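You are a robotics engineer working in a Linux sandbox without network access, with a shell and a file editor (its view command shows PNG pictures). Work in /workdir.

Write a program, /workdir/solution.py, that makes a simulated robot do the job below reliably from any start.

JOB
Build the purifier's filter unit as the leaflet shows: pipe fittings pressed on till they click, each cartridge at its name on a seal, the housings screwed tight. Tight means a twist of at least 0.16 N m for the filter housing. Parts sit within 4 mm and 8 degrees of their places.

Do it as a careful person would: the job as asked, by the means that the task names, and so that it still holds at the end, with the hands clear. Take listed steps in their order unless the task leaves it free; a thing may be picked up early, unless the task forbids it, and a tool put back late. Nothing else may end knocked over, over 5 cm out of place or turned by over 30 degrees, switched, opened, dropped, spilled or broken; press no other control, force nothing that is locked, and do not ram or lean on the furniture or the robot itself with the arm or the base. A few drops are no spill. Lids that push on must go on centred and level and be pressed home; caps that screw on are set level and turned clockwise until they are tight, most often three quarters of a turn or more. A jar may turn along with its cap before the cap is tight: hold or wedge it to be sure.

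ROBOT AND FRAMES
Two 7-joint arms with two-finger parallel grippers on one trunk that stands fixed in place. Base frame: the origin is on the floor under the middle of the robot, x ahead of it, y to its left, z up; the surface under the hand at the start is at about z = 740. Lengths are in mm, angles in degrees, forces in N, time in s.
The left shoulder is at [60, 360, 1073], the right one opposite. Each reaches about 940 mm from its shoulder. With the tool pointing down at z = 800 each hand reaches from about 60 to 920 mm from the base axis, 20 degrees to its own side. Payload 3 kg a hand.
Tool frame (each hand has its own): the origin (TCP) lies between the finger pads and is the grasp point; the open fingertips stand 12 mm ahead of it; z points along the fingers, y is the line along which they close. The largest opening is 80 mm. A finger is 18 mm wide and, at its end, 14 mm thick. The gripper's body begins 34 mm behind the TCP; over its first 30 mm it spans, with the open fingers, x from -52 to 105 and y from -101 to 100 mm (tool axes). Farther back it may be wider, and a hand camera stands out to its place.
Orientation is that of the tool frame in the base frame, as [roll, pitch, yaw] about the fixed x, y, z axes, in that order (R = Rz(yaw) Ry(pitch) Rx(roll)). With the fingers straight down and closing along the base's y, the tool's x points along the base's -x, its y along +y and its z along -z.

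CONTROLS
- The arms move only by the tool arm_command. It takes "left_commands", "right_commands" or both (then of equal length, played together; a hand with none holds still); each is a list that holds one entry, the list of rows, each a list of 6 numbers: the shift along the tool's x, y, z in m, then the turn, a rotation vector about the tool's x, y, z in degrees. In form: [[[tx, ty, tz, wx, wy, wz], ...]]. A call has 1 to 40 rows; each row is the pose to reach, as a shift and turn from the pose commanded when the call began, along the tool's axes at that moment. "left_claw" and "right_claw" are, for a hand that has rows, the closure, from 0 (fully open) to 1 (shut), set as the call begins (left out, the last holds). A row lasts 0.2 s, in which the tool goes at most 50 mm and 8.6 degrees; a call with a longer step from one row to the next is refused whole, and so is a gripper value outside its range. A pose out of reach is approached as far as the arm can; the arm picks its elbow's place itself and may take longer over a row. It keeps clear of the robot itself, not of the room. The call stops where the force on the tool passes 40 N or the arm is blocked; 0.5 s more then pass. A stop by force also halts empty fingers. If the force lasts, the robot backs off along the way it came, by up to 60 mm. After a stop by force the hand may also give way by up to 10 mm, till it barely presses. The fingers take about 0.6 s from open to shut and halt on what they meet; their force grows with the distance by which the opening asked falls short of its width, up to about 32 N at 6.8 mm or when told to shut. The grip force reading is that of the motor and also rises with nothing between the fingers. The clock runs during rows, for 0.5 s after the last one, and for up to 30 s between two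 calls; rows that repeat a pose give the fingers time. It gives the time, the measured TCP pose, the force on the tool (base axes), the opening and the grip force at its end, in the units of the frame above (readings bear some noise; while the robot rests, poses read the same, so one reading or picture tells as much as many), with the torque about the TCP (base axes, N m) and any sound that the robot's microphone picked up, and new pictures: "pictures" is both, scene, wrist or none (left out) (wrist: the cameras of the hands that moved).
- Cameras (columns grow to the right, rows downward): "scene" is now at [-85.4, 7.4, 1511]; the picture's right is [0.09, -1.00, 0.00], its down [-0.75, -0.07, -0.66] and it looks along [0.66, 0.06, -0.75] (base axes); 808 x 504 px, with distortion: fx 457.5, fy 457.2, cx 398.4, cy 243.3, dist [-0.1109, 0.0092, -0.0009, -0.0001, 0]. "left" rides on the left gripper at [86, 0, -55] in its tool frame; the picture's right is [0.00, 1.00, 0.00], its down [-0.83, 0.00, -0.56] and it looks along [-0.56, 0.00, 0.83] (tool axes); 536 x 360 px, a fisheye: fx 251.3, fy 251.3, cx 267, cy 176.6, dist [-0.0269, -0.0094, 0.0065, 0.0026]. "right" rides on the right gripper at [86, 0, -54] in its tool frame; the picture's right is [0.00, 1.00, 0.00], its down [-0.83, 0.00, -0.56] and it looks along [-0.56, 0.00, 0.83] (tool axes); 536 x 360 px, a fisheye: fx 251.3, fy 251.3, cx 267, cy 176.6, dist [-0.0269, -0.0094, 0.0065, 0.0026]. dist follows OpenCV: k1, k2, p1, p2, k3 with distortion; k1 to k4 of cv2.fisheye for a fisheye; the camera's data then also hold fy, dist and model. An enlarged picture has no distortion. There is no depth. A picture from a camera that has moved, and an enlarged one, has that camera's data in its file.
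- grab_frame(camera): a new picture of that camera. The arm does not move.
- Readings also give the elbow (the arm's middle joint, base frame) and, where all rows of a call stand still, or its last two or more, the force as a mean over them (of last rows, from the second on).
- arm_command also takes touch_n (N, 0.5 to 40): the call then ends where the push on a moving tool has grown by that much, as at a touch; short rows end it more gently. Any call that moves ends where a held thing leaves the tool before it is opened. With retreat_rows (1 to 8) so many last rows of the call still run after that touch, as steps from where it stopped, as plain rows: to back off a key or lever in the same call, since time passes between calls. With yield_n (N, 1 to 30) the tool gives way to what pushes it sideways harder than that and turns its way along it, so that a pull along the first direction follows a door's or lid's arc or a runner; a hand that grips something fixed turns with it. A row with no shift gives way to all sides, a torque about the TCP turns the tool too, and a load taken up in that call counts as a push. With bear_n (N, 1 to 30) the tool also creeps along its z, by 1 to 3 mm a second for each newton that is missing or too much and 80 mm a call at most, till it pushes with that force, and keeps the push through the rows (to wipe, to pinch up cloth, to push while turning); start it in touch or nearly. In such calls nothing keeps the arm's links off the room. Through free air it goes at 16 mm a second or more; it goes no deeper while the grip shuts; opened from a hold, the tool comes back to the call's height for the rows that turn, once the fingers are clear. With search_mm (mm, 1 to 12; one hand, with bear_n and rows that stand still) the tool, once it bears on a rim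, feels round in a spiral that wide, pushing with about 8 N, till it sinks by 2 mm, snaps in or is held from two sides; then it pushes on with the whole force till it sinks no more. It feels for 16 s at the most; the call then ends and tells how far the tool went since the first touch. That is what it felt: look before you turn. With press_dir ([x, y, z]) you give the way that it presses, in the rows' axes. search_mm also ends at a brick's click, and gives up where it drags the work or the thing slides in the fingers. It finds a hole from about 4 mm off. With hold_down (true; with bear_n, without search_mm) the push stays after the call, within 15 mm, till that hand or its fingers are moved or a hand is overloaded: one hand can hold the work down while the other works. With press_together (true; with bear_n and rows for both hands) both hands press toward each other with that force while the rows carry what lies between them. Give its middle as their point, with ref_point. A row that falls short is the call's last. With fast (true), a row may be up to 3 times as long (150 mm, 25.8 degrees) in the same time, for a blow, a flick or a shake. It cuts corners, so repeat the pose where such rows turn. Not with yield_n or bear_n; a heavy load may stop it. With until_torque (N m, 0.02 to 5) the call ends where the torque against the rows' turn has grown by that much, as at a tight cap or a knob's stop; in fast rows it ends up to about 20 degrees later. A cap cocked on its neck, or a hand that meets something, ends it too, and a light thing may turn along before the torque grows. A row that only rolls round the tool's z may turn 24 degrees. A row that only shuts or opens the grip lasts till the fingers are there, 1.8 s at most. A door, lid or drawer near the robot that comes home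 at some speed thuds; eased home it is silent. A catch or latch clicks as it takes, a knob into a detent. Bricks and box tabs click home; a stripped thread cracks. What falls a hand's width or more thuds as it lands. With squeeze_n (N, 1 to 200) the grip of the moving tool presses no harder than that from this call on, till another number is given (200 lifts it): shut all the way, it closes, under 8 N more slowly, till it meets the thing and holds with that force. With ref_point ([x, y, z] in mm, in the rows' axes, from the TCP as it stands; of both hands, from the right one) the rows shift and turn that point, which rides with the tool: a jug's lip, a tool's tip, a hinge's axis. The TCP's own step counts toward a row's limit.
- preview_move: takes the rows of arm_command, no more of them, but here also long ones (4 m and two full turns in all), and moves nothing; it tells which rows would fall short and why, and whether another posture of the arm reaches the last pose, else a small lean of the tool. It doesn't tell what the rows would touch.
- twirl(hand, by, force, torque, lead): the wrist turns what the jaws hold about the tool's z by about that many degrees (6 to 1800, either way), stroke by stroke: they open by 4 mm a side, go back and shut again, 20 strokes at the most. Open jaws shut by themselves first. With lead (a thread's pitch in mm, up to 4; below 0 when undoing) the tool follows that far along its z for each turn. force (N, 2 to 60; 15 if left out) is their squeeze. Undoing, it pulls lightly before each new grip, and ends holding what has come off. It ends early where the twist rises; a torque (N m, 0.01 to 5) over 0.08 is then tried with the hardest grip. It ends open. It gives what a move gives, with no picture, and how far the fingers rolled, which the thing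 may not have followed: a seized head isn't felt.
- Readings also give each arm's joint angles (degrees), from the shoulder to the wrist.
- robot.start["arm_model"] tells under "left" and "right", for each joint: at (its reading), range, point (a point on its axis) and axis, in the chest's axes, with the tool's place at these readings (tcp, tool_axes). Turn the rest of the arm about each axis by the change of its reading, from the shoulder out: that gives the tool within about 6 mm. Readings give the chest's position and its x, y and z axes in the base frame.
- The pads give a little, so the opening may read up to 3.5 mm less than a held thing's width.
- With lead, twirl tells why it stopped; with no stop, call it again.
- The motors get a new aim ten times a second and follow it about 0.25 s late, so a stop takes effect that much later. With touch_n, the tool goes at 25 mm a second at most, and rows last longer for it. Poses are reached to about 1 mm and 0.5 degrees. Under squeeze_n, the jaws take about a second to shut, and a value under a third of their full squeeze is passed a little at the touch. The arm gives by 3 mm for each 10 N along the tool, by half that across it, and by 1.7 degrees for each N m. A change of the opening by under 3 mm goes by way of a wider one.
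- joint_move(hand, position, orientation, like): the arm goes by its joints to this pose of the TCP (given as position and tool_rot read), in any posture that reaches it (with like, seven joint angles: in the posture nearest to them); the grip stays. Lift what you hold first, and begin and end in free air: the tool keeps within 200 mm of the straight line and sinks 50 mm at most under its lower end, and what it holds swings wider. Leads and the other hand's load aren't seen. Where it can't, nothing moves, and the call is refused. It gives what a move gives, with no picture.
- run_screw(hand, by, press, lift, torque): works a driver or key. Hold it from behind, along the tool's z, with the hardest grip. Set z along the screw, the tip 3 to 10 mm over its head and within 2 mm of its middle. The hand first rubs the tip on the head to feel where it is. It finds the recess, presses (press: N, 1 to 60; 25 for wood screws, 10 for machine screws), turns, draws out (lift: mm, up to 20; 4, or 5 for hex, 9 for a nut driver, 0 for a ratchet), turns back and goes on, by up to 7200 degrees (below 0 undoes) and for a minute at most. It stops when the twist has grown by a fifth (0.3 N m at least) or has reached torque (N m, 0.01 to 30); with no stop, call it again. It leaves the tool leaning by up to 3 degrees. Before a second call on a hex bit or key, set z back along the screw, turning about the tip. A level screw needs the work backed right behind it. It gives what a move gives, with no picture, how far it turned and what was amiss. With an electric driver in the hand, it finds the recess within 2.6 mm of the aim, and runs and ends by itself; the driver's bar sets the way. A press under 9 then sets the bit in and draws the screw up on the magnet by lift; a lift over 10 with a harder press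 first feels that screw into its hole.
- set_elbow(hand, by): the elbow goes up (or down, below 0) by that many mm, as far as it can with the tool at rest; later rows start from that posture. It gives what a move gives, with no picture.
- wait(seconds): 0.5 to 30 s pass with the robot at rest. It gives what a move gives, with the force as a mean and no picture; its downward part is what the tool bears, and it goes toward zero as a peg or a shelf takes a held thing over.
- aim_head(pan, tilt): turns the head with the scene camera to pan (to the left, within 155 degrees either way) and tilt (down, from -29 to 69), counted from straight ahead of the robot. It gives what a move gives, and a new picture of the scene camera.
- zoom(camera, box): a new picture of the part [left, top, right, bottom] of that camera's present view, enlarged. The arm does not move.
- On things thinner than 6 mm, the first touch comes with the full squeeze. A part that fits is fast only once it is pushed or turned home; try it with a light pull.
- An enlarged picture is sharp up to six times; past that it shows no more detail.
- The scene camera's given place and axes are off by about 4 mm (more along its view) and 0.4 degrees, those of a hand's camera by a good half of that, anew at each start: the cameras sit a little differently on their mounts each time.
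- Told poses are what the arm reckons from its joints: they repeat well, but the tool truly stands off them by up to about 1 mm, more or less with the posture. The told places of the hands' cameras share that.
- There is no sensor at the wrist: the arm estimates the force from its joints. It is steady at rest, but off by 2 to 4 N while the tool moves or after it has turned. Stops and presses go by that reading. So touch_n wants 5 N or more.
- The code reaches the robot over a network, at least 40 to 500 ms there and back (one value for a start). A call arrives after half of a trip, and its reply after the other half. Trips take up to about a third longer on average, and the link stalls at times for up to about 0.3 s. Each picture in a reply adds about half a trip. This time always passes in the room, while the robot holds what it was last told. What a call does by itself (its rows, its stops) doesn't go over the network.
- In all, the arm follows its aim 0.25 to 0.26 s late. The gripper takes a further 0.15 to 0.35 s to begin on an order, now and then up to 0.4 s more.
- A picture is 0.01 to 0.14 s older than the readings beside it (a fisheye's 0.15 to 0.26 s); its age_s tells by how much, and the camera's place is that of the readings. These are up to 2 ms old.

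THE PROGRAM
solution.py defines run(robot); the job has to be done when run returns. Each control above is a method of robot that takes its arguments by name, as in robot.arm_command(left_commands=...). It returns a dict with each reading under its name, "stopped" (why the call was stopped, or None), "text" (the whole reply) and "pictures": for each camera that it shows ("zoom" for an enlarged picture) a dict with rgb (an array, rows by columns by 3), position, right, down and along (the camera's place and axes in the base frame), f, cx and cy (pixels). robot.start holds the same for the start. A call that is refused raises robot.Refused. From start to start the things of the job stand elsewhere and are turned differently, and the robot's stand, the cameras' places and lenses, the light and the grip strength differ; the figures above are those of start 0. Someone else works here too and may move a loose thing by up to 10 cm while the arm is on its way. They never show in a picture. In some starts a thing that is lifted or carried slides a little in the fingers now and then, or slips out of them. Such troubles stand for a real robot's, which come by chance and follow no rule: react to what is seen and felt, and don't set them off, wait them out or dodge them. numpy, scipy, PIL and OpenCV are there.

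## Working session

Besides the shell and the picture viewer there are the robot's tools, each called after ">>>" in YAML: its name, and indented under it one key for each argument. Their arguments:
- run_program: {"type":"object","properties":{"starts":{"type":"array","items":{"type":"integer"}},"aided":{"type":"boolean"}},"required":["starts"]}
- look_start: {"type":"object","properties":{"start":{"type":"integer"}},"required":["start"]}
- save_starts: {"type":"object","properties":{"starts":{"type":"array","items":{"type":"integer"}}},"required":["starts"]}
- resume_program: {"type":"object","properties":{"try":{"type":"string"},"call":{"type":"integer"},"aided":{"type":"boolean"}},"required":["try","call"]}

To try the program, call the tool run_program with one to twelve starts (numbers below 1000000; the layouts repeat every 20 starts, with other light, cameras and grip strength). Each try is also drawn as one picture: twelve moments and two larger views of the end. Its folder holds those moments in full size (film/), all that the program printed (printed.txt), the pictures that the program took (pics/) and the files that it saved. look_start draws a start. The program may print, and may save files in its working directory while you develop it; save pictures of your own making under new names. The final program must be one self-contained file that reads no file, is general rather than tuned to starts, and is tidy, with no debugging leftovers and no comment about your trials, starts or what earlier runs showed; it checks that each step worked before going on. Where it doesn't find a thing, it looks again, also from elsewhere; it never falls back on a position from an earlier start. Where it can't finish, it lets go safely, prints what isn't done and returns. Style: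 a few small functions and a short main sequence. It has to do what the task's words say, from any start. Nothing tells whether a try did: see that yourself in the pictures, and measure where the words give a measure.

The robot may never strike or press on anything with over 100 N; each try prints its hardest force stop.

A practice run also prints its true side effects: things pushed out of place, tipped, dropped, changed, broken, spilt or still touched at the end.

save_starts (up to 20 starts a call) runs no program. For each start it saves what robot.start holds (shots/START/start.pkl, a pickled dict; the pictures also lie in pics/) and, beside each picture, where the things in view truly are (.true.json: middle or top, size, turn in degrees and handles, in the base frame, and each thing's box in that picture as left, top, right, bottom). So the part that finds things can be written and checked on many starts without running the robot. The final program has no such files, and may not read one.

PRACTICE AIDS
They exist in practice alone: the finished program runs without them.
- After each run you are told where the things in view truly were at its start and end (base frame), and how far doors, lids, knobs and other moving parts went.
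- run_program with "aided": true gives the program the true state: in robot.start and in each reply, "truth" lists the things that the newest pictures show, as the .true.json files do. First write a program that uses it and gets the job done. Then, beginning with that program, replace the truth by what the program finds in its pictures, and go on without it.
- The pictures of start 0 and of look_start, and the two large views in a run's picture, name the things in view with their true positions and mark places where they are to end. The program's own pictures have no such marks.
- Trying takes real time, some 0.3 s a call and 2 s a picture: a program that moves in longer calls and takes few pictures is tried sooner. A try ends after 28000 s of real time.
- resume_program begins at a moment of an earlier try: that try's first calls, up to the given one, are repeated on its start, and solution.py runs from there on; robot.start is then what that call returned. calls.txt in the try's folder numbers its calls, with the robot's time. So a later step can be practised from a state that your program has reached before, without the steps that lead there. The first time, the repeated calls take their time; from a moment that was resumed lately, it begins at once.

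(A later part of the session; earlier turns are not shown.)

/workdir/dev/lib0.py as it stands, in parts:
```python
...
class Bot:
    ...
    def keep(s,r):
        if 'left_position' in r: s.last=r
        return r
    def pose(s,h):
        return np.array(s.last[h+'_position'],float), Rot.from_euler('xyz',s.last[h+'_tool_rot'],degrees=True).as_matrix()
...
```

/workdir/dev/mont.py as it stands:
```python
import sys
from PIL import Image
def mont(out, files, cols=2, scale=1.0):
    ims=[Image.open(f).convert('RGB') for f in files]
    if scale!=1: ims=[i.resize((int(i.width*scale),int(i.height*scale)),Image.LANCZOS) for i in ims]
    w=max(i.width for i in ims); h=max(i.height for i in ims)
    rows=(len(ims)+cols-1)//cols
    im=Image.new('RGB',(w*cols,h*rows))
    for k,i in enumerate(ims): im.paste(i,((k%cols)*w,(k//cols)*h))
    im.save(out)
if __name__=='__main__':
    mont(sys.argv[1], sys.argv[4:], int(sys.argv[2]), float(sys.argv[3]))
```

```bash
cd /workdir; R=$(ls -d runs/* | tail -1); head -45 $R/printed.txt;  python3 dev/mont.py dev/a.png 5 0.6 $R/pics/*_zoom.png
```

```text
at t 10.1 [425.8, 12.4, 767.5] [-179.9, -0.3, -156.2] F [-2.0, -0.6, -1.1] M [0.08, -0.21, -0.02] gap 29.4 0.1 None []
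shut t 12.0 [426.2, 12.2, 767.4] [-179.9, -0.3, -155.7] F [-1.1, -0.5, -1.5] M [0.13, -0.1, -0.21] gap 11.6 31.8 None []
up t 14.5 [425.9, 11.4, 929.8] [179.8, -0.1, -156.2] F [-0.5, -1.2, -1.8] M [0.12, -0.04, -0.05] gap 11.6 31.7 None []
over t 21.5 [639.1, 86.5, 812.8] [179.9, -0.3, 89.9] F [1.1, 1.2, -3.4] M [-0.23, 0.02, 0.15] gap 11.6 31.8 None []
dn t 23.0 [638.4, 86.6, 810.3] [179.9, -0.3, 89.9] F [0.6, 1.6, -3.5] M [-0.11, 0.08, 0.14] gap 11.6 31.9 None []
dn t 24.3 [638.3, 86.7, 808.4] [179.9, -0.3, 89.9] F [0.0, 2.0, -3.0] M [-0.21, -0.03, 0.2] gap 11.6 32.2 None []
dn t 25.6 [638.5, 86.6, 806.3] [179.9, -0.3, 89.9] F [0.8, 2.8, -1.4] M [-0.3, 0.08, 0.15] gap 11.6 31.8 None []
dn t 26.8 [638.9, 86.6, 805.0] [179.8, -0.4, 89.9] F [1.9, 3.3, 1.2] M [-0.36, -0.09, 0.08] gap 11.6 32.0 None []
dn t 28.1 [639.2, 86.3, 804.7] [179.6, -0.4, 89.9] F [3.6, 4.0, 3.4] M [-0.34, -0.11, 0.13] gap 11.6 31.8 None []
dn t 29.3 [639.7, 86.2, 804.2] [179.6, -0.5, 89.9] F [2.9, 3.5, 4.4] M [-0.29, -0.13, 0.14] gap 11.6 32.4 None []
dn t 30.6 [640.4, 86.5, 799.1] [179.5, -0.3, 89.9] F [5.1, 2.1, -0.6] M [-0.2, -0.23, 0.18] gap 11.6 31.8 None []
dn t 31.9 [640.3, 86.6, 797.3] [179.5, -0.3, 89.9] F [4.8, 1.2, -0.7] M [-0.12, -0.15, 0.1] gap 11.6 32.4 None []
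dn t 33.1 [640.2, 86.4, 795.7] [179.9, -0.6, 90.1] F [6.4, 1.2, 0.4] M [0.01, 0.13, 0.1] gap 11.6 32.0 None ['heard: snap']
dn t 34.4 [640.2, 86.4, 795.7] [179.8, -0.6, 90.1] F [4.8, 2.9, 4.0] M [-0.06, 0.13, 0.05] gap 11.6 31.7 None []
dn t 35.6 [640.2, 86.4, 795.7] [179.8, -0.5, 90.0] F [4.9, 2.8, 6.2] M [-0.03, 0.23, 0.1] gap 11.6 32.9 None []
dn t 36.9 [640.2, 86.4, 795.6] [179.7, -0.5, 90.0] F [3.3, 3.4, 9.8] M [-0.17, 0.12, 0.08] gap 11.6 32.2 None []
dn t 38.2 [640.2, 86.4, 795.6] [179.7, -0.5, 90.0] F [-0.2, 5.7, 15.1] M [-0.19, 0.08, 0.04] gap 11.6 32.4 None []
dn t 39.4 [640.2, 86.4, 795.6] [179.6, -0.5, 90.0] F [-1.7, 6.7, 18.9] M [-0.2, 0.11, 0.06] gap 11.6 31.6 None []
open t 42.4 [640.2, 86.3, 795.6] [179.6, -0.5, 90.0] F [1.1, 3.5, -2.7] M [-0.54, 0.0, 0.04] gap 29.6 0.0 None []
at t 52.9 [469.4, -102.7, 768.8] [-179.7, 0.4, 85.0] F [1.0, 3.3, -4.4] M [-0.3, 0.08, -0.01] gap 29.6 0.0 None []
shut t 54.8 [469.4, -102.8, 768.9] [-179.6, 0.4, 85.0] F [1.0, 3.3, -3.7] M [-0.28, 0.08, 0.05] gap 11.6 32.6 None []
up t 57.2 [469.3, -101.9, 930.3] [179.8, 0.0, 84.6] F [1.0, 3.3, -3.1] M [-0.4, 0.05, 0.05] gap 11.6 32.3 None []
over t 62.2 [641.1, 14.4, 812.2] [-179.9, 0.0, 89.9] F [0.3, 1.6, -3.6] M [-0.24, -0.04, 0.06] gap 11.4 31.9 None []
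touch t 64.1 [641.2, 13.4, 805.0] [-179.8, 0.0, 89.9] F [-0.5, 0.9, 0.9] M [-0.17, 0.06, 0.05] gap 11.4 32.1 stopped in row 6 (left hand): the force on the tool changed by as much as was asked; the commanded pose now lies on the row's line, as far along as the tool got ["stopped in row 6 (left hand): the force on the tool changed by as much as was asked; the commanded pose now lies on the row's line, as far along as the tool got"]
bear t 66.5 [640.7, 13.4, 797.4] [179.6, 0.2, 90.0] F [-9.4, 5.0, 25.6] M [-0.22, 0.1, 0.14] gap 11.4 32.1 None ['heard: snap']
open t 69.5 [640.4, 13.5, 797.5] [179.2, 0.3, 90.0] F [0.5, 0.3, 1.0] M [0.02, 0.15, 0.03] gap 30.4 0.0 None []
at t 81.1 [478.7, 130.2, 752.8] [180.0, 0.3, 180.0] F [0.1, -1.2, 1.2] M [0.18, 0.03, -0.14] gap 45.4 0.1 None ['stops so far: 1, the hardest at 40 N']
shut t 82.9 [478.7, 130.0, 752.9] [-179.9, 0.3, 180.0] F [-1.2, -1.8, 1.3] M [0.32, -0.1, -0.18] gap 27.0 31.8 None ['stops so far: 1, the hardest at 40 N']
up t 85.5 [479.6, 130.2, 930.1] [-179.7, -0.2, -180.0] F [0.4, -2.1, 3.0] M [0.31, 0.04, -0.04] gap 27.0 31.7 None ['stops so far: 1, the hardest at 40 N']
over t 90.7 [704.9, 124.1, 828.0] [-179.8, -0.3, 180.0] F [-0.1, -2.8, 2.7] M [0.36, 0.03, -0.14] gap 27.0 31.7 None ['stops so far: 1, the hardest at 40 N']
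touch t 93.8 [705.3, 123.7, 792.8] [-179.9, -0.3, 180.0] F [-0.4, 1.3, 0.3] M [-0.07, 0.03, 0.03] gap 27.0 32.0 stopped in row 11 (left hand): the force on the tool changed by as much as was asked; the commanded pose now lies on the row's line, as far along as the tool got ['stops so far: 1, the hardest at 40 N', "stopped in row 11 (left hand): the force on the tool changed by as much as was asked; the commanded pose now lies on the row's line, as far along as the tool got"]
open t 95.7 [705.3, 123.7, 792.9] [-180.0, -0.3, -179.9] F [-1.1, 1.0, 0.4] M [-0.11, 0.0, 0.04] gap 45.0 0.1 None ['stops so far: 1, the hardest at 40 N']
at t 103.5 [583.4, 84.2, 802.6] [-180.0, -0.1, 179.6] F [-0.3, 1.6, 0.1] M [-0.22, -0.03, 0.02] gap 54.9 0.1 None ['stops so far: 1, the hardest at 40 N']
shut t 105.4 [583.4, 84.1, 802.6] [-180.0, -0.1, 179.6] F [-0.3, 1.6, 0.5] M [-0.24, -0.03, 0.04] gap 35.5 31.9 None ['stops so far: 1, the hardest at 40 N']
up t 107.9 [583.8, 83.8, 933.6] [-179.9, 0.0, -179.8] F [0.1, 1.2, -1.2] M [-0.14, 0.03, 0.08] gap 35.5 32.3 None ['stops so far: 1, the hardest at 40 N']
over t 112.2 [705.3, 123.5, 879.8] [-180.0, 0.0, 179.8] F [-0.7, 1.5, -1.5] M [-0.3, -0.04, -0.03] gap 35.5 32.1 None ['stops so far: 1, the hardest at 40 N']
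touch t 115.0 [705.6, 124.2, 852.9] [-180.0, 0.4, -180.0] F [2.2, -2.0, 1.2] M [0.22, -0.21, 0.14] gap 35.5 32.7 stopped in row 9 (left hand): the force on the tool changed by as much as was asked; the commanded pose now lies on the row's line, as far along as the tool got ['stops so far: 1, the hardest at 40 N', "stopped in row 9 (left hand): the force on the tool changed by as much as was asked; the commanded pose now lies on the row's line, as far along as the tool got"]
open t 116.8 [704.6, 124.4, 853.0] [-179.9, -0.1, -180.0] F [0.7, -1.6, 1.8] M [0.23, 0.11, 0.09] gap 55.5 0.1 None ['stops so far: 1, the hardest at 40 N']
at t 125.6 [652.6, 264.7, 852.1] [179.9, 0.1, -179.6] F [0.0, 0.0, -0.3] M [0.17, -0.11, 0.11] gap 55.5 0.0 None ['stops so far: 1, the hardest at 40 N']
shut t 128.0 [654.0, 263.6, 856.5] [-179.6, 0.4, -179.7] F [0.0, -2.1, 8.3] M [0.14, -0.2, 0.05] gap 33.1 31.1 None ['stops so far: 1, the hardest at 40 N']
up t 130.1 [653.8, 264.3, 982.1] [179.9, -0.2, 179.8] F [0.2, -1.4, -0.9] M [0.29, 0.1, 0.01] gap 33.1 31.0 None ['stops so far: 1, the hardest at 40 N']
over t 135.0 [705.9, 123.3, 981.0] [180.0, 0.3, 180.0] F [1.5, -0.1, 0.0] M [0.07, 0.1, -0.13] gap 33.1 30.9 None ['stops so far: 1, the hardest at 40 N']
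touch t 139.8 [704.6, 124.7, 896.1] [179.9, 0.4, 180.0] F [-0.8, 0.4, 0.2] M [-0.01, -0.15, 0.03] gap 33.1 30.7 stopped in row 20 (left hand): the force on the tool changed by as much as was asked; the commanded pose now lies on the row's line, as far along as the tool got ['stops so far: 1, the hardest at 40 N', "stopped in row 20 (left hand): the force on the tool changed by as much as was asked; the commanded pose now lies on the row's line, as far along as the tool got"]
twirl t 160.2 [706.9, 124.3, 894.0] [180.0, 0.0, -0.1] F [0.3, 2.9, -2.0] M [-0.39, 0.01, 0.35] gap 50.9 0.1 None ['stops so far: 1, the hardest at 40 N', 'fingers rolled: 360.0', 'strokes: 3']
twirl t 189.8 [706.1, 124.6, 891.4] [179.9, 0.3, -0.3] F [0.3, 2.6, -2.0] M [-0.36, 0.09, 0.31] gap 50.9 0.1 None ['stops so far: 1, the hardest at 40 N', 'fingers rolled: 360.0', 'strokes: 3']
```

View /workdir/dev/a.png

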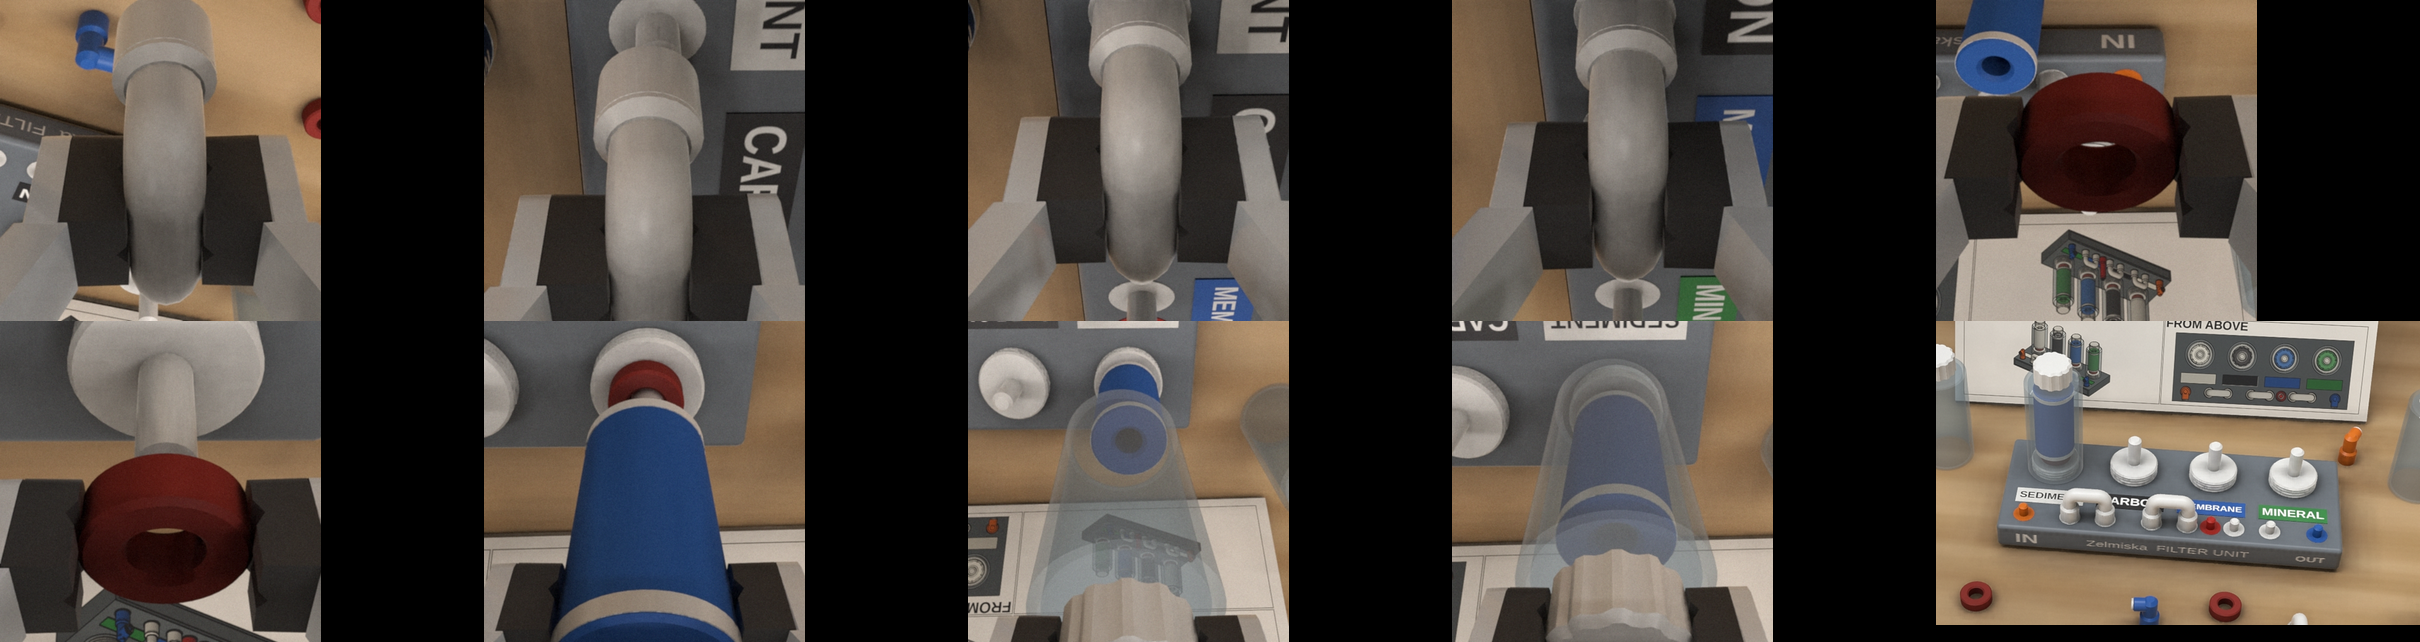

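```bash
cd /workdir; R=runs/005_start0; sed -n 44,56p $R/calls.txt; ls -la --time-style=full-iso $R $R/pics | awk '{print $7,$9}' | head -40; ls $R/film
```

```text
44 54.8 s arm_command
45 55.8 s arm_command
46 57.2 s arm_command
47 59.1 s arm_command
48 60.5 s arm_command
49 61.4 s arm_command
50 62.2 s arm_command
51 64.1 s arm_command
52 66.5 s arm_command
53 66.7 s zoom
54 69.5 s arm_command
55 71.0 s arm_command
56 71.8 s arm_command
 
 
20:27:42.504542278 .
20:20:00.824522805 ..
00:00:00.000000000 calls.txt
20:27:42.480542277 film
00:00:00.000000000 film.png
20:27:10.566820149 pics
20:27:02.592540595 printed.txt
20:20:00.831163938 solution.py
 
 
 
20:27:10.566820149 .
20:27:42.504542278 ..
00:00:00.000000000 000_left.json
00:00:00.000000000 000_left.png
00:00:00.000000000 000_right.json
00:00:00.000000000 000_right.png
00:00:00.000000000 000_scene.json
00:00:00.000000000 000_scene.png
00:00:00.000000000 015_zoom.json
00:00:00.000000000 015_zoom.png
00:00:00.000000000 021_zoom.json
00:00:00.000000000 021_zoom.png
00:00:00.000000000 040_zoom.json
00:00:00.000000000 040_zoom.png
00:00:00.000000000 065_zoom.json
00:00:00.000000000 065_zoom.png
00:00:00.000000000 082_zoom.json
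00:00:00.000000000 082_zoom.png
00:00:00.000000000 088_zoom.json
00:00:00.000000000 088_zoom.png
00:00:00.000000000 109_zoom.json
00:00:00.000000000 109_zoom.png
00:00:00.000000000 132_zoom.json
00:00:00.000000000 132_zoom.png
00:00:00.000000000 135_zoom.json
00:00:00.000000000 135_zoom.png
00:00:00.000000000 144_zoom.json
00_0s.png
01_18s.png
02_29s.png
03_45s.png
04_56s.png
05_72s.png
06_83s.png
07_101s.png
08_112s.png
09_132s.png
10_160s.png
11_223s.png
```

```bash
cd /workdir; cat > dev/e4.py <<'E'
import json
def both(b,tl,tr,**kw):
    cmd={}
    segs={}
    n=1
    for h,(p,y0,y1) in (('left',tl),('right',tr)):
        p0,R0=b.pose(h); n=max(n,int(np.ceil(np.linalg.norm(np.array(p)-p0)/45)),int(np.ceil(abs(y1-y0)/8)))
    for h,(p,y0,y1) in (('left',tl),('right',tr)):
        p0,R0=b.pose(h); d=R0.T@(np.array(p)-p0)/1000
        cmd[h+'_commands']=[[list(d*i/n)+[0,0,-(y1-y0)*i/n] for i in range(1,n+1)]]
    return b.keep(b.r.arm_command(**cmd,**kw))
def run(robot):
    b=Bot(robot); log=[]
    T=robot.start['truth']; base=[t for t in T if 'base' in t['name']][0]; bx,by,_=base['centre']
    def rec(tag): log.append((tag,{k:v for k,v in b.last.items() if k not in('pictures','truth','text')}))
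    both(b,([330,600,1050],0,0),([330,-520,1050],0,0),pictures='scene',left_claw=1,right_claw=1); rec('park')
    pic=b.last['pictures']['scene']
    P=np.array([[x,by+y,z] for x,z in((290,740),(950,870)) for y in(-400,400)])-pic['position']
    x,y=P@pic['right']/(P@pic['along']),P@pic['down']/(P@pic['along']); k=1+pic['dist'][0]*(x*x+y*y)
    u,v=pic['cx']+pic['f']*x*k,pic['cy']+pic['f']*y*k
    robot.zoom(camera='scene',box=[int(u.min()),int(v.min()),int(u.max()),int(v.max())])
    for h in('left','right'): robot.zoom(camera=h,box=[148,120,388,360]); rec('shut '+h)
    both(b,([440,by+200,1000],0,0),([440,by-200,1000],0,0),pictures='wrist',left_claw=0,right_claw=0); rec('front')
    for h in('left','right'): robot.zoom(camera=h,box=[128,80,408,360]); rec('open '+h)
    both(b,([bx-30,by+220,1020],0,-170),([bx-50,by-220,1020],0,150),pictures='wrist'); rec('back')
    pickle.dump((T,log),open('log.pkl','wb'))
E
cat dev/lib0.py dev/e4.py > solution.py
```

```text
(no output)
```

>>> run_program:
  starts: [0,1,3,5,9,10,12,13,14,16,17,18]
  aided: true

```text
start 0: the program ran to its end; ended at 13 s after 8 calls; force stops 0; side effects: none; picture: runs/006_start0/film.png
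truly, at the start (base frame, mm): filter base middle [683.0, 13.0, 774.0], turned -90.0 degrees; rubber seal middle [479.0, 130.0, 745.0], turned -145.0 degrees; sediment cartridge middle [569.0, -233.0, 776.0], turned -21.0 degrees; rubber seal middle [568.0, -41.0, 745.0], turned 40.0 degrees; carbon cartridge middle [527.0, 293.0, 776.0], turned -108.0 degrees; rubber seal middle [557.0, 177.0, 745.0], turned -178.0 degrees; membrane cartridge middle [583.0, 84.0, 776.0], turned 85.0 degrees; rubber seal middle [405.0, -273.0, 745.0], turned 121.0 degrees; mineral cartridge middle [648.0, -281.0, 776.0], turned -151.0 degrees; filter housing middle [653.0, 265.0, 800.0], turned -149.0 degrees; filter housing middle [745.0, -219.0, 800.0], turned -83.0 degrees; filter housing middle [743.0, 238.0, 800.0], turned -101.0 degrees; filter housing middle [838.0, -296.0, 800.0], turned -135.0 degrees; link pipe middle [528.0, -103.0, 757.0], turned 5.0 degrees; link pipe middle [426.0, 12.0, 757.0], turned 24.0 degrees; link pipe middle [470.0, -103.0, 757.0], turned -95.0 degrees
truly, at the end (base frame, mm): filter base middle [683.0, 13.0, 774.0], turned -90.0 degrees; rubber seal middle [479.0, 130.0, 745.0], turned -145.0 degrees; sediment cartridge middle [569.0, -233.0, 776.0], turned -21.0 degrees; rubber seal middle [568.0, -41.0, 745.0], turned 40.0 degrees; carbon cartridge middle [527.0, 293.0, 776.0], turned -108.0 degrees; rubber seal middle [557.0, 177.0, 745.0], turned -178.0 degrees; membrane cartridge middle [583.0, 84.0, 776.0], turned 85.0 degrees; rubber seal middle [405.0, -273.0, 745.0], turned 121.0 degrees; mineral cartridge middle [648.0, -281.0, 776.0], turned -151.0 degrees; filter housing middle [653.0, 265.0, 800.0], turned -149.0 degrees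; filter housing middle [745.0, -219.0, 800.0], turned -83.0 degrees; filter housing middle [743.0, 238.0, 800.0], turned -101.0 degrees; filter housing middle [838.0, -296.0, 800.0], turned -135.0 degrees; link pipe middle [528.0, -103.0, 757.0], turned 5.0 degrees; link pipe middle [426.0, 12.0, 757.0], turned 24.0 degrees; link pipe middle [470.0, -103.0, 757.0], turned -95.0 degrees

start 1: the program ran to its end; ended at 16 s after 8 calls; force stops 0; side effects: none; picture: runs/006_start1/film.png
truly, at the start (base frame, mm): filter base middle [682.0, -7.0, 774.0], turned -89.0 degrees; rubber seal middle [538.0, 144.0, 745.0], turned -72.0 degrees; sediment cartridge middle [555.0, -159.0, 776.0], turned 134.0 degrees; rubber seal middle [437.0, -247.0, 745.0], turned 74.0 degrees; carbon cartridge middle [676.0, 293.0, 776.0], turned -136.0 degrees; rubber seal middle [357.0, 158.0, 745.0], turned 156.0 degrees; membrane cartridge middle [661.0, 207.0, 776.0], turned -52.0 degrees; rubber seal middle [602.0, -327.0, 745.0], turned -56.0 degrees; mineral cartridge middle [752.0, -299.0, 776.0], turned -157.0 degrees; filter housing middle [766.0, 195.0, 800.0], turned -101.0 degrees; filter housing middle [615.0, -253.0, 800.0], turned 131.0 degrees; filter housing middle [781.0, 300.0, 800.0], turned -169.0 degrees; filter housing middle [839.0, -330.0, 800.0], turned 79.0 degrees; link pipe middle [518.0, 89.0, 757.0], turned -142.0 degrees; link pipe middle [469.0, -109.0, 757.0], turned 68.0 degrees; link pipe middle [383.0, -127.0, 757.0], turned -63.0 degrees
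truly, at the end (base frame, mm): filter base middle [682.0, -7.0, 774.0], turned -89.0 degrees; rubber seal middle [538.0, 144.0, 745.0], turned -72.0 degrees; sediment cartridge middle [555.0, -159.0, 776.0], turned 134.0 degrees; rubber seal middle [437.0, -247.0, 745.0], turned 74.0 degrees; carbon cartridge middle [676.0, 293.0, 776.0], turned -136.0 degrees; rubber seal middle [357.0, 158.0, 745.0], turned 156.0 degrees; membrane cartridge middle [661.0, 207.0, 776.0], turned -52.0 degrees; rubber seal middle [602.0, -327.0, 745.0], turned -56.0 degrees; mineral cartridge middle [752.0, -299.0, 776.0], turned -157.0 degrees; filter housing middle [766.0, 195.0, 800.0], turned -101.0 degrees; filter housing middle [615.0, -253.0, 800.0], turned 131.0 degrees; filter housing middle [781.0, 300.0, 800.0], turned -169.0 degrees; filter housing middle [839.0, -330.0, 800.0], turned 79.0 degrees; link pipe middle [518.0, 89.0, 757.0], turned -142.0 degrees; link pipe middle [469.0, -109.0, 757.0], turned 68.0 degrees; link pipe middle [383.0, -127.0, 757.0], turned -63.0 degrees

start 3: the program ran to its end; ended at 10 s after 8 calls; force stops 0; side effects: none; picture: runs/006_start3/film.png
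truly, at the start (base frame, mm): filter base middle [797.0, 44.0, 774.0], turned -89.0 degrees; rubber seal middle [519.0, 167.0, 745.0], turned 114.0 degrees; sediment cartridge middle [664.0, -126.0, 776.0], turned -121.0 degrees; rubber seal middle [551.0, -209.0, 745.0], turned -37.0 degrees; carbon cartridge middle [704.0, 333.0, 776.0], turned -23.0 degrees; rubber seal middle [657.0, 254.0, 745.0], turned 92.0 degrees; membrane cartridge middle [677.0, 185.0, 776.0], turned 7.0 degrees; rubber seal middle [603.0, -227.0, 745.0], turned -176.0 degrees; mineral cartridge middle [713.0, -258.0, 776.0], turned 18.0 degrees; filter housing middle [756.0, 249.0, 800.0], turned -84.0 degrees; filter housing middle [761.0, -177.0, 800.0], turned -172.0 degrees; filter housing middle [808.0, 354.0, 800.0], turned 100.0 degrees; filter housing middle [847.0, -182.0, 800.0], turned -171.0 degrees; link pipe middle [680.0, 28.0, 757.0], turned -10.0 degrees; link pipe middle [686.0, 107.0, 757.0], turned 78.0 degrees; link pipe middle [546.0, -25.0, 757.0], turned 110.0 degrees
truly, at the end (base frame, mm): filter base middle [797.0, 44.0, 774.0], turned -89.0 degrees; rubber seal middle [519.0, 167.0, 745.0], turned 114.0 degrees; sediment cartridge middle [664.0, -126.0, 776.0], turned -121.0 degrees; rubber seal middle [551.0, -209.0, 745.0], turned -37.0 degrees; carbon cartridge middle [704.0, 333.0, 776.0], turned -23.0 degrees; rubber seal middle [657.0, 254.0, 745.0], turned 92.0 degrees; membrane cartridge middle [677.0, 185.0, 776.0], turned 7.0 degrees; rubber seal middle [603.0, -227.0, 745.0], turned -176.0 degrees; mineral cartridge middle [713.0, -258.0, 776.0], turned 18.0 degrees; filter housing middle [756.0, 249.0, 800.0], turned -84.0 degrees; filter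 housing middle [761.0, -177.0, 800.0], turned -172.0 degrees; filter housing middle [808.0, 354.0, 800.0], turned 100.0 degrees; filter housing middle [847.0, -182.0, 800.0], turned -171.0 degrees; link pipe middle [680.0, 28.0, 757.0], turned -10.0 degrees; link pipe middle [686.0, 107.0, 757.0], turned 78.0 degrees; link pipe middle [546.0, -25.0, 757.0], turned 110.0 degrees

start 5: the program ran to its end; ended at 12 s after 8 calls; force stops 0; side effects: none; picture: runs/006_start5/film.png
truly, at the start (base frame, mm): filter base middle [725.0, 135.0, 774.0], turned -90.0 degrees; rubber seal middle [597.0, 300.0, 745.0], turned 76.0 degrees; sediment cartridge middle [599.0, -44.0, 776.0], turned 137.0 degrees; rubber seal middle [434.0, 7.0, 745.0], turned 66.0 degrees; carbon cartridge middle [593.0, 428.0, 776.0], turned 83.0 degrees; rubber seal middle [499.0, 379.0, 745.0], turned -66.0 degrees; membrane cartridge middle [585.0, 196.0, 776.0], turned -9.0 degrees; rubber seal middle [529.0, -94.0, 745.0], turned -7.0 degrees; mineral cartridge middle [625.0, -151.0, 776.0], turned -73.0 degrees; filter housing middle [754.0, 363.0, 800.0], turned 157.0 degrees; filter housing middle [724.0, -119.0, 800.0], turned 148.0 degrees; filter housing middle [853.0, 384.0, 800.0], turned 87.0 degrees; filter housing middle [822.0, -101.0, 800.0], turned 18.0 degrees; link pipe middle [480.0, 308.0, 757.0], turned -122.0 degrees; link pipe middle [495.0, 238.0, 757.0], turned -144.0 degrees; link pipe middle [482.0, 164.0, 757.0], turned -21.0 degrees
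truly, at the end (base frame, mm): filter base middle [725.0, 135.0, 774.0], turned -90.0 degrees; rubber seal middle [597.0, 300.0, 745.0], turned 76.0 degrees; sediment cartridge middle [599.0, -44.0, 776.0], turned 137.0 degrees; rubber seal middle [434.0, 7.0, 745.0], turned 66.0 degrees; carbon cartridge middle [593.0, 428.0, 776.0], turned 83.0 degrees; rubber seal middle [499.0, 379.0, 745.0], turned -66.0 degrees; membrane cartridge middle [585.0, 196.0, 776.0], turned -9.0 degrees; rubber seal middle [529.0, -94.0, 745.0], turned -7.0 degrees; mineral cartridge middle [625.0, -151.0, 776.0], turned -73.0 degrees; filter housing middle [754.0, 363.0, 800.0], turned 157.0 degrees; filter housing middle [724.0, -119.0, 800.0], turned 148.0 degrees; filter housing middle [853.0, 384.0, 800.0], turned 87.0 degrees; filter housing middle [822.0, -101.0, 800.0], turned 18.0 degrees; link pipe middle [480.0, 308.0, 757.0], turned -122.0 degrees; link pipe middle [495.0, 238.0, 757.0], turned -144.0 degrees; link pipe middle [482.0, 164.0, 757.0], turned -21.0 degrees

start 9: the program ran to its end; ended at 14 s after 8 calls; force stops 0; side effects: none; picture: runs/006_start9/film.png
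truly, at the start (base frame, mm): filter base middle [725.0, 47.0, 774.0], turned -90.0 degrees; rubber seal middle [453.0, 240.0, 745.0], turned 21.0 degrees; sediment cartridge middle [606.0, -42.0, 776.0], turned -164.0 degrees; rubber seal middle [478.0, -188.0, 745.0], turned 49.0 degrees; carbon cartridge middle [592.0, 296.0, 776.0], turned -60.0 degrees; rubber seal middle [383.0, 199.0, 745.0], turned 36.0 degrees; membrane cartridge middle [600.0, 37.0, 776.0], turned 118.0 degrees; rubber seal middle [566.0, -243.0, 745.0], turned 17.0 degrees; mineral cartridge middle [638.0, -223.0, 776.0], turned -114.0 degrees; filter housing middle [721.0, 309.0, 800.0], turned -85.0 degrees; filter housing middle [751.0, -163.0, 800.0], turned 53.0 degrees; filter housing middle [830.0, 289.0, 800.0], turned -69.0 degrees; filter housing middle [751.0, -262.0, 800.0], turned -87.0 degrees; link pipe middle [565.0, 106.0, 757.0], turned -173.0 degrees; link pipe middle [463.0, -6.0, 757.0], turned -82.0 degrees; link pipe middle [538.0, -40.0, 757.0], turned 97.0 degrees
truly, at the end (base frame, mm): filter base middle [725.0, 47.0, 774.0], turned -90.0 degrees; rubber seal middle [453.0, 240.0, 745.0], turned 21.0 degrees; sediment cartridge middle [606.0, -42.0, 776.0], turned -164.0 degrees; rubber seal middle [478.0, -188.0, 745.0], turned 49.0 degrees; carbon cartridge middle [592.0, 296.0, 776.0], turned -60.0 degrees; rubber seal middle [383.0, 199.0, 745.0], turned 36.0 degrees; membrane cartridge middle [600.0, 37.0, 776.0], turned 118.0 degrees; rubber seal middle [566.0, -243.0, 745.0], turned 17.0 degrees; mineral cartridge middle [638.0, -223.0, 776.0], turned -114.0 degrees; filter housing middle [721.0, 309.0, 800.0], turned -85.0 degrees; filter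 housing middle [751.0, -163.0, 800.0], turned 53.0 degrees; filter housing middle [830.0, 289.0, 800.0], turned -69.0 degrees; filter housing middle [751.0, -262.0, 800.0], turned -87.0 degrees; link pipe middle [565.0, 106.0, 757.0], turned -173.0 degrees; link pipe middle [463.0, -6.0, 757.0], turned -82.0 degrees; link pipe middle [538.0, -40.0, 757.0], turned 97.0 degrees

start 10: the program ran to its end; ended at 16 s after 8 calls; force stops 0; side effects: none; picture: runs/006_start10/film.png
truly, at the start (base frame, mm): filter base middle [715.0, 107.0, 774.0], turned -106.0 degrees; rubber seal middle [396.0, 212.0, 745.0], turned 26.0 degrees; sediment cartridge middle [548.0, -2.0, 776.0], turned -40.0 degrees; rubber seal middle [351.0, 121.0, 745.0], turned -172.0 degrees; carbon cartridge middle [598.0, 402.0, 776.0], turned 150.0 degrees; rubber seal middle [438.0, 436.0, 745.0], turned 100.0 degrees; membrane cartridge middle [532.0, 307.0, 776.0], turned 7.0 degrees; rubber seal middle [493.0, -99.0, 745.0], turned 34.0 degrees; mineral cartridge middle [556.0, -159.0, 776.0], turned 108.0 degrees; filter housing middle [690.0, 340.0, 800.0], turned -93.0 degrees; filter housing middle [674.0, -116.0, 800.0], turned 73.0 degrees; filter housing middle [856.0, 413.0, 800.0], turned 25.0 degrees; filter housing middle [798.0, -155.0, 800.0], turned -54.0 degrees; link pipe middle [534.0, 225.0, 757.0], turned 100.0 degrees; link pipe middle [500.0, 124.0, 757.0], turned -45.0 degrees; link pipe middle [483.0, 220.0, 757.0], turned 58.0 degrees
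truly, at the end (base frame, mm): filter base middle [715.0, 107.0, 774.0], turned -106.0 degrees; rubber seal middle [396.0, 212.0, 745.0], turned 26.0 degrees; sediment cartridge middle [548.0, -2.0, 776.0], turned -40.0 degrees; rubber seal middle [351.0, 121.0, 745.0], turned -172.0 degrees; carbon cartridge middle [598.0, 402.0, 776.0], turned 150.0 degrees; rubber seal middle [438.0, 436.0, 745.0], turned 100.0 degrees; membrane cartridge middle [532.0, 307.0, 776.0], turned 7.0 degrees; rubber seal middle [493.0, -99.0, 745.0], turned 34.0 degrees; mineral cartridge middle [556.0, -159.0, 776.0], turned 108.0 degrees; filter housing middle [690.0, 340.0, 800.0], turned -93.0 degrees; filter housing middle [674.0, -116.0, 800.0], turned 73.0 degrees; filter housing middle [856.0, 413.0, 800.0], turned 25.0 degrees; filter housing middle [798.0, -155.0, 800.0], turned -54.0 degrees; link pipe middle [534.0, 225.0, 757.0], turned 100.0 degrees; link pipe middle [500.0, 124.0, 757.0], turned -45.0 degrees; link pipe middle [483.0, 220.0, 757.0], turned 58.0 degrees

start 12: the program ran to its end; ended at 14 s after 8 calls; force stops 0; side effects: none; picture: runs/006_start12/film.png
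truly, at the start (base frame, mm): filter base middle [684.0, -6.0, 774.0], turned -87.0 degrees; rubber seal middle [560.0, 89.0, 745.0], turned -59.0 degrees; sediment cartridge middle [678.0, -292.0, 776.0], turned -178.0 degrees; rubber seal middle [406.0, -197.0, 745.0], turned -136.0 degrees; carbon cartridge middle [625.0, 298.0, 776.0], turned 178.0 degrees; rubber seal middle [492.0, 144.0, 745.0], turned -50.0 degrees; membrane cartridge middle [477.0, 31.0, 776.0], turned -49.0 degrees; rubber seal middle [480.0, -190.0, 745.0], turned 92.0 degrees; mineral cartridge middle [560.0, -208.0, 776.0], turned -8.0 degrees; filter housing middle [591.0, 227.0, 800.0], turned -66.0 degrees; filter housing middle [754.0, -224.0, 800.0], turned 160.0 degrees; filter housing middle [746.0, 237.0, 800.0], turned -167.0 degrees; filter housing middle [845.0, -290.0, 800.0], turned -175.0 degrees; link pipe middle [530.0, 22.0, 757.0], turned 85.0 degrees; link pipe middle [524.0, -101.0, 757.0], turned 54.0 degrees; link pipe middle [390.0, -29.0, 757.0], turned -59.0 degrees
truly, at the end (base frame, mm): filter base middle [684.0, -6.0, 774.0], turned -87.0 degrees; rubber seal middle [560.0, 89.0, 745.0], turned -59.0 degrees; sediment cartridge middle [678.0, -292.0, 776.0], turned -178.0 degrees; rubber seal middle [406.0, -197.0, 745.0], turned -136.0 degrees; carbon cartridge middle [625.0, 298.0, 776.0], turned 178.0 degrees; rubber seal middle [492.0, 144.0, 745.0], turned -50.0 degrees; membrane cartridge middle [477.0, 31.0, 776.0], turned -49.0 degrees; rubber seal middle [480.0, -190.0, 745.0], turned 92.0 degrees; mineral cartridge middle [560.0, -208.0, 776.0], turned -8.0 degrees; filter housing middle [591.0, 227.0, 800.0], turned -66.0 degrees; filter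 housing middle [754.0, -224.0, 800.0], turned 160.0 degrees; filter housing middle [746.0, 237.0, 800.0], turned -167.0 degrees; filter housing middle [845.0, -290.0, 800.0], turned -175.0 degrees; link pipe middle [530.0, 22.0, 757.0], turned 85.0 degrees; link pipe middle [524.0, -101.0, 757.0], turned 54.0 degrees; link pipe middle [390.0, -29.0, 757.0], turned -59.0 degrees

start 13: the program ran to its end; ended at 14 s after 8 calls; force stops 0; side effects: none; picture: runs/006_start13/film.png
truly, at the start (base frame, mm): filter base middle [712.0, -2.0, 774.0], turned -87.0 degrees; rubber seal middle [553.0, 78.0, 745.0], turned 0.0 degrees; sediment cartridge middle [575.0, -288.0, 776.0], turned -28.0 degrees; rubber seal middle [407.0, -171.0, 745.0], turned -46.0 degrees; carbon cartridge middle [599.0, 308.0, 776.0], turned 102.0 degrees; rubber seal middle [481.0, 265.0, 745.0], turned -108.0 degrees; membrane cartridge middle [536.0, 151.0, 776.0], turned 55.0 degrees; rubber seal middle [448.0, -336.0, 745.0], turned -88.0 degrees; mineral cartridge middle [643.0, -290.0, 776.0], turned -1.0 degrees; filter housing middle [677.0, 255.0, 800.0], turned -106.0 degrees; filter housing middle [690.0, -209.0, 800.0], turned -77.0 degrees; filter housing middle [757.0, 283.0, 800.0], turned -105.0 degrees; filter housing middle [779.0, -262.0, 800.0], turned 174.0 degrees; link pipe middle [594.0, 45.0, 757.0], turned -88.0 degrees; link pipe middle [536.0, -4.0, 757.0], turned -170.0 degrees; link pipe middle [515.0, -98.0, 757.0], turned 90.0 degrees
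truly, at the end (base frame, mm): filter base middle [712.0, -2.0, 774.0], turned -87.0 degrees; rubber seal middle [553.0, 78.0, 745.0], turned 0.0 degrees; sediment cartridge middle [575.0, -288.0, 776.0], turned -28.0 degrees; rubber seal middle [407.0, -171.0, 745.0], turned -46.0 degrees; carbon cartridge middle [599.0, 308.0, 776.0], turned 102.0 degrees; rubber seal middle [481.0, 265.0, 745.0], turned -108.0 degrees; membrane cartridge middle [536.0, 151.0, 776.0], turned 55.0 degrees; rubber seal middle [448.0, -336.0, 745.0], turned -88.0 degrees; mineral cartridge middle [643.0, -290.0, 776.0], turned -1.0 degrees; filter housing middle [677.0, 255.0, 800.0], turned -106.0 degrees; filter housing middle [690.0, -209.0, 800.0], turned -77.0 degrees; filter housing middle [757.0, 283.0, 800.0], turned -105.0 degrees; filter housing middle [779.0, -262.0, 800.0], turned 174.0 degrees; link pipe middle [594.0, 45.0, 757.0], turned -88.0 degrees; link pipe middle [536.0, -4.0, 757.0], turned -170.0 degrees; link pipe middle [515.0, -98.0, 757.0], turned 90.0 degrees

start 14: the program ran to its end; ended at 12 s after 8 calls; force stops 0; side effects: none; picture: runs/006_start14/film.png
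truly, at the start (base frame, mm): filter base middle [683.0, 137.0, 774.0], turned -94.0 degrees; rubber seal middle [501.0, 196.0, 745.0], turned -1.0 degrees; sediment cartridge middle [576.0, -82.0, 776.0], turned 15.0 degrees; rubber seal middle [557.0, -148.0, 745.0], turned -22.0 degrees; carbon cartridge middle [552.0, 450.0, 776.0], turned 49.0 degrees; rubber seal middle [452.0, 325.0, 745.0], turned -80.0 degrees; membrane cartridge middle [547.0, 356.0, 776.0], turned 101.0 degrees; rubber seal middle [424.0, -154.0, 745.0], turned -42.0 degrees; mineral cartridge middle [637.0, -175.0, 776.0], turned -165.0 degrees; filter housing middle [637.0, 356.0, 800.0], turned -91.0 degrees; filter housing middle [680.0, -90.0, 800.0], turned -90.0 degrees; filter housing middle [727.0, 374.0, 800.0], turned -96.0 degrees; filter housing middle [771.0, -163.0, 800.0], turned -90.0 degrees; link pipe middle [563.0, 192.0, 757.0], turned 121.0 degrees; link pipe middle [533.0, 87.0, 757.0], turned 64.0 degrees; link pipe middle [368.0, 124.0, 757.0], turned -112.0 degrees
truly, at the end (base frame, mm): filter base middle [683.0, 137.0, 774.0], turned -94.0 degrees; rubber seal middle [501.0, 196.0, 745.0], turned -1.0 degrees; sediment cartridge middle [576.0, -82.0, 776.0], turned 15.0 degrees; rubber seal middle [557.0, -148.0, 745.0], turned -22.0 degrees; carbon cartridge middle [552.0, 450.0, 776.0], turned 49.0 degrees; rubber seal middle [452.0, 325.0, 745.0], turned -80.0 degrees; membrane cartridge middle [547.0, 356.0, 776.0], turned 101.0 degrees; rubber seal middle [424.0, -154.0, 745.0], turned -42.0 degrees; mineral cartridge middle [637.0, -175.0, 776.0], turned -165.0 degrees; filter housing middle [637.0, 356.0, 800.0], turned -91.0 degrees; filter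 housing middle [680.0, -90.0, 800.0], turned -90.0 degrees; filter housing middle [727.0, 374.0, 800.0], turned -96.0 degrees; filter housing middle [771.0, -163.0, 800.0], turned -90.0 degrees; link pipe middle [563.0, 192.0, 757.0], turned 121.0 degrees; link pipe middle [533.0, 87.0, 757.0], turned 64.0 degrees; link pipe middle [368.0, 124.0, 757.0], turned -112.0 degrees

start 16: the program ran to its end; ended at 15 s after 8 calls; force stops 0; side effects: none; picture: runs/006_start16/film.png
truly, at the start (base frame, mm): filter base middle [704.0, 77.0, 774.0], turned -88.0 degrees; rubber seal middle [544.0, 138.0, 745.0], turned 124.0 degrees; sediment cartridge middle [597.0, -35.0, 776.0], turned -98.0 degrees; rubber seal middle [537.0, -50.0, 745.0], turned -170.0 degrees; carbon cartridge middle [593.0, 320.0, 776.0], turned -61.0 degrees; rubber seal middle [350.0, 217.0, 745.0], turned -18.0 degrees; membrane cartridge middle [533.0, 213.0, 776.0], turned -132.0 degrees; rubber seal middle [426.0, -136.0, 745.0], turned -9.0 degrees; mineral cartridge middle [598.0, -170.0, 776.0], turned -60.0 degrees; filter housing middle [707.0, 287.0, 800.0], turned -5.0 degrees; filter housing middle [691.0, -183.0, 800.0], turned 17.0 degrees; filter housing middle [800.0, 343.0, 800.0], turned 71.0 degrees; filter housing middle [826.0, -178.0, 800.0], turned -107.0 degrees; link pipe middle [433.0, 127.0, 757.0], turned -160.0 degrees; link pipe middle [516.0, 10.0, 757.0], turned 23.0 degrees; link pipe middle [380.0, 16.0, 757.0], turned 163.0 degrees
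truly, at the end (base frame, mm): filter base middle [704.0, 77.0, 774.0], turned -88.0 degrees; rubber seal middle [544.0, 138.0, 745.0], turned 124.0 degrees; sediment cartridge middle [597.0, -35.0, 776.0], turned -98.0 degrees; rubber seal middle [537.0, -50.0, 745.0], turned -170.0 degrees; carbon cartridge middle [593.0, 320.0, 776.0], turned -61.0 degrees; rubber seal middle [350.0, 217.0, 745.0], turned -18.0 degrees; membrane cartridge middle [533.0, 213.0, 776.0], turned -132.0 degrees; rubber seal middle [426.0, -136.0, 745.0], turned -9.0 degrees; mineral cartridge middle [598.0, -170.0, 776.0], turned -60.0 degrees; filter housing middle [707.0, 287.0, 800.0], turned -5.0 degrees; filter housing middle [691.0, -183.0, 800.0], turned 17.0 degrees; filter housing middle [800.0, 343.0, 800.0], turned 71.0 degrees; filter housing middle [826.0, -178.0, 800.0], turned -107.0 degrees; link pipe middle [433.0, 127.0, 757.0], turned -160.0 degrees; link pipe middle [516.0, 10.0, 757.0], turned 23.0 degrees; link pipe middle [380.0, 16.0, 757.0], turned 163.0 degrees

start 17: the program ran to its end; ended at 13 s after 8 calls; force stops 0; side effects: none; picture: runs/006_start17/film.png
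truly, at the start (base frame, mm): filter base middle [701.0, 42.0, 774.0], turned 75.0 degrees; rubber seal middle [529.0, 154.0, 745.0], turned -150.0 degrees; sediment cartridge middle [520.0, -118.0, 776.0], turned 179.0 degrees; rubber seal middle [408.0, -146.0, 745.0], turned 80.0 degrees; carbon cartridge middle [546.0, 336.0, 776.0], turned -98.0 degrees; rubber seal middle [353.0, 223.0, 745.0], turned 51.0 degrees; membrane cartridge middle [642.0, 309.0, 776.0], turned 95.0 degrees; rubber seal middle [343.0, -92.0, 745.0], turned 97.0 degrees; mineral cartridge middle [527.0, -195.0, 776.0], turned -31.0 degrees; filter housing middle [726.0, 289.0, 800.0], turned -27.0 degrees; filter housing middle [701.0, -234.0, 800.0], turned -84.0 degrees; filter housing middle [829.0, 313.0, 800.0], turned -125.0 degrees; filter housing middle [775.0, -220.0, 800.0], turned 7.0 degrees; link pipe middle [555.0, 25.0, 757.0], turned -2.0 degrees; link pipe middle [552.0, 94.0, 757.0], turned 90.0 degrees; link pipe middle [484.0, -44.0, 757.0], turned -2.0 degrees
truly, at the end (base frame, mm): filter base middle [701.0, 42.0, 774.0], turned 75.0 degrees; rubber seal middle [529.0, 154.0, 745.0], turned -150.0 degrees; sediment cartridge middle [520.0, -118.0, 776.0], turned 179.0 degrees; rubber seal middle [408.0, -146.0, 745.0], turned 80.0 degrees; carbon cartridge middle [546.0, 336.0, 776.0], turned -98.0 degrees; rubber seal middle [353.0, 223.0, 745.0], turned 51.0 degrees; membrane cartridge middle [642.0, 309.0, 776.0], turned 95.0 degrees; rubber seal middle [343.0, -92.0, 745.0], turned 97.0 degrees; mineral cartridge middle [527.0, -195.0, 776.0], turned -31.0 degrees; filter housing middle [726.0, 289.0, 800.0], turned -27.0 degrees; filter housing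 middle [701.0, -234.0, 800.0], turned -84.0 degrees; filter housing middle [829.0, 313.0, 800.0], turned -125.0 degrees; filter housing middle [775.0, -220.0, 800.0], turned 7.0 degrees; link pipe middle [555.0, 25.0, 757.0], turned -2.0 degrees; link pipe middle [552.0, 94.0, 757.0], turned 90.0 degrees; link pipe middle [484.0, -44.0, 757.0], turned -2.0 degrees

start 18: the program ran to its end; ended at 11 s after 8 calls; force stops 0; side effects: none; picture: runs/006_start18/film.png
truly, at the start (base frame, mm): filter base middle [738.0, 96.0, 774.0], turned 91.0 degrees; rubber seal middle [529.0, 229.0, 745.0], turned -176.0 degrees; sediment cartridge middle [644.0, -106.0, 776.0], turned -84.0 degrees; rubber seal middle [534.0, -14.0, 745.0], turned 7.0 degrees; carbon cartridge middle [698.0, 425.0, 776.0], turned -162.0 degrees; rubber seal middle [545.0, 359.0, 745.0], turned 133.0 degrees; membrane cartridge middle [620.0, 229.0, 776.0], turned -64.0 degrees; rubber seal middle [598.0, -200.0, 745.0], turned -65.0 degrees; mineral cartridge middle [800.0, -183.0, 776.0], turned 99.0 degrees; filter housing middle [674.0, 318.0, 800.0], turned 151.0 degrees; filter housing middle [713.0, -134.0, 800.0], turned -69.0 degrees; filter housing middle [799.0, 380.0, 800.0], turned 30.0 degrees; filter housing middle [926.0, -171.0, 800.0], turned -87.0 degrees; link pipe middle [495.0, 160.0, 757.0], turned 7.0 degrees; link pipe middle [568.0, 141.0, 757.0], turned 24.0 degrees; link pipe middle [522.0, 56.0, 757.0], turned 14.0 degrees
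truly, at the end (base frame, mm): filter base middle [738.0, 96.0, 774.0], turned 91.0 degrees; rubber seal middle [529.0, 229.0, 745.0], turned -176.0 degrees; sediment cartridge middle [644.0, -106.0, 776.0], turned -84.0 degrees; rubber seal middle [534.0, -14.0, 745.0], turned 7.0 degrees; carbon cartridge middle [698.0, 425.0, 776.0], turned -162.0 degrees; rubber seal middle [545.0, 359.0, 745.0], turned 133.0 degrees; membrane cartridge middle [620.0, 229.0, 776.0], turned -64.0 degrees; rubber seal middle [598.0, -200.0, 745.0], turned -65.0 degrees; mineral cartridge middle [800.0, -183.0, 776.0], turned 99.0 degrees; filter housing middle [674.0, 318.0, 800.0], turned 151.0 degrees; filter housing middle [713.0, -134.0, 800.0], turned -69.0 degrees; filter housing middle [799.0, 380.0, 800.0], turned 30.0 degrees; filter housing middle [926.0, -171.0, 800.0], turned -87.0 degrees; link pipe middle [495.0, 160.0, 757.0], turned 7.0 degrees; link pipe middle [568.0, 141.0, 757.0], turned 24.0 degrees; link pipe middle [522.0, 56.0, 757.0], turned 14.0 degrees
```

```bash
cd /workdir; for R in $(ls -d runs/* | tail -12); do echo $R $(stat -c %y $R/solution.py | cut -c12-19) $(stat -c %y $R/printed.txt | cut -c12-19) $(stat -c %y $R | cut -c12-19); done; ls $R $R/pics/*.png
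```

```text
runs/006_start0 21:00:23 21:00:24 21:01:26
runs/006_start1 20:58:17 20:58:17 20:59:24
runs/006_start10 20:59:28 20:59:29 21:00:37
runs/006_start12 20:59:27 20:59:28 21:00:34
runs/006_start13 20:59:24 20:59:25 21:00:31
runs/006_start14 20:58:22 20:58:22 20:59:25
runs/006_start16 20:58:20 20:58:21 20:59:25
runs/006_start17 21:00:31 21:00:32 21:01:32
runs/006_start18 21:00:34 21:00:35 21:01:33
runs/006_start3 21:00:33 21:00:33 21:01:30
runs/006_start5 20:59:22 20:59:22 21:00:22
runs/006_start9 20:58:22 20:58:22 20:59:22
runs/006_start9/pics/000_left.png
runs/006_start9/pics/000_right.png
runs/006_start9/pics/000_scene.png
runs/006_start9/pics/001_scene.png
runs/006_start9/pics/002_zoom.png
runs/006_start9/pics/003_zoom.png
runs/006_start9/pics/004_zoom.png
runs/006_start9/pics/005_left.png
runs/006_start9/pics/005_right.png
runs/006_start9/pics/006_zoom.png
runs/006_start9/pics/007_zoom.png
runs/006_start9/pics/009_left.png
runs/006_start9/pics/009_right.png

runs/006_start9:
calls.txt
film
film.png
log.pkl
pics
printed.txt
solution.py
```

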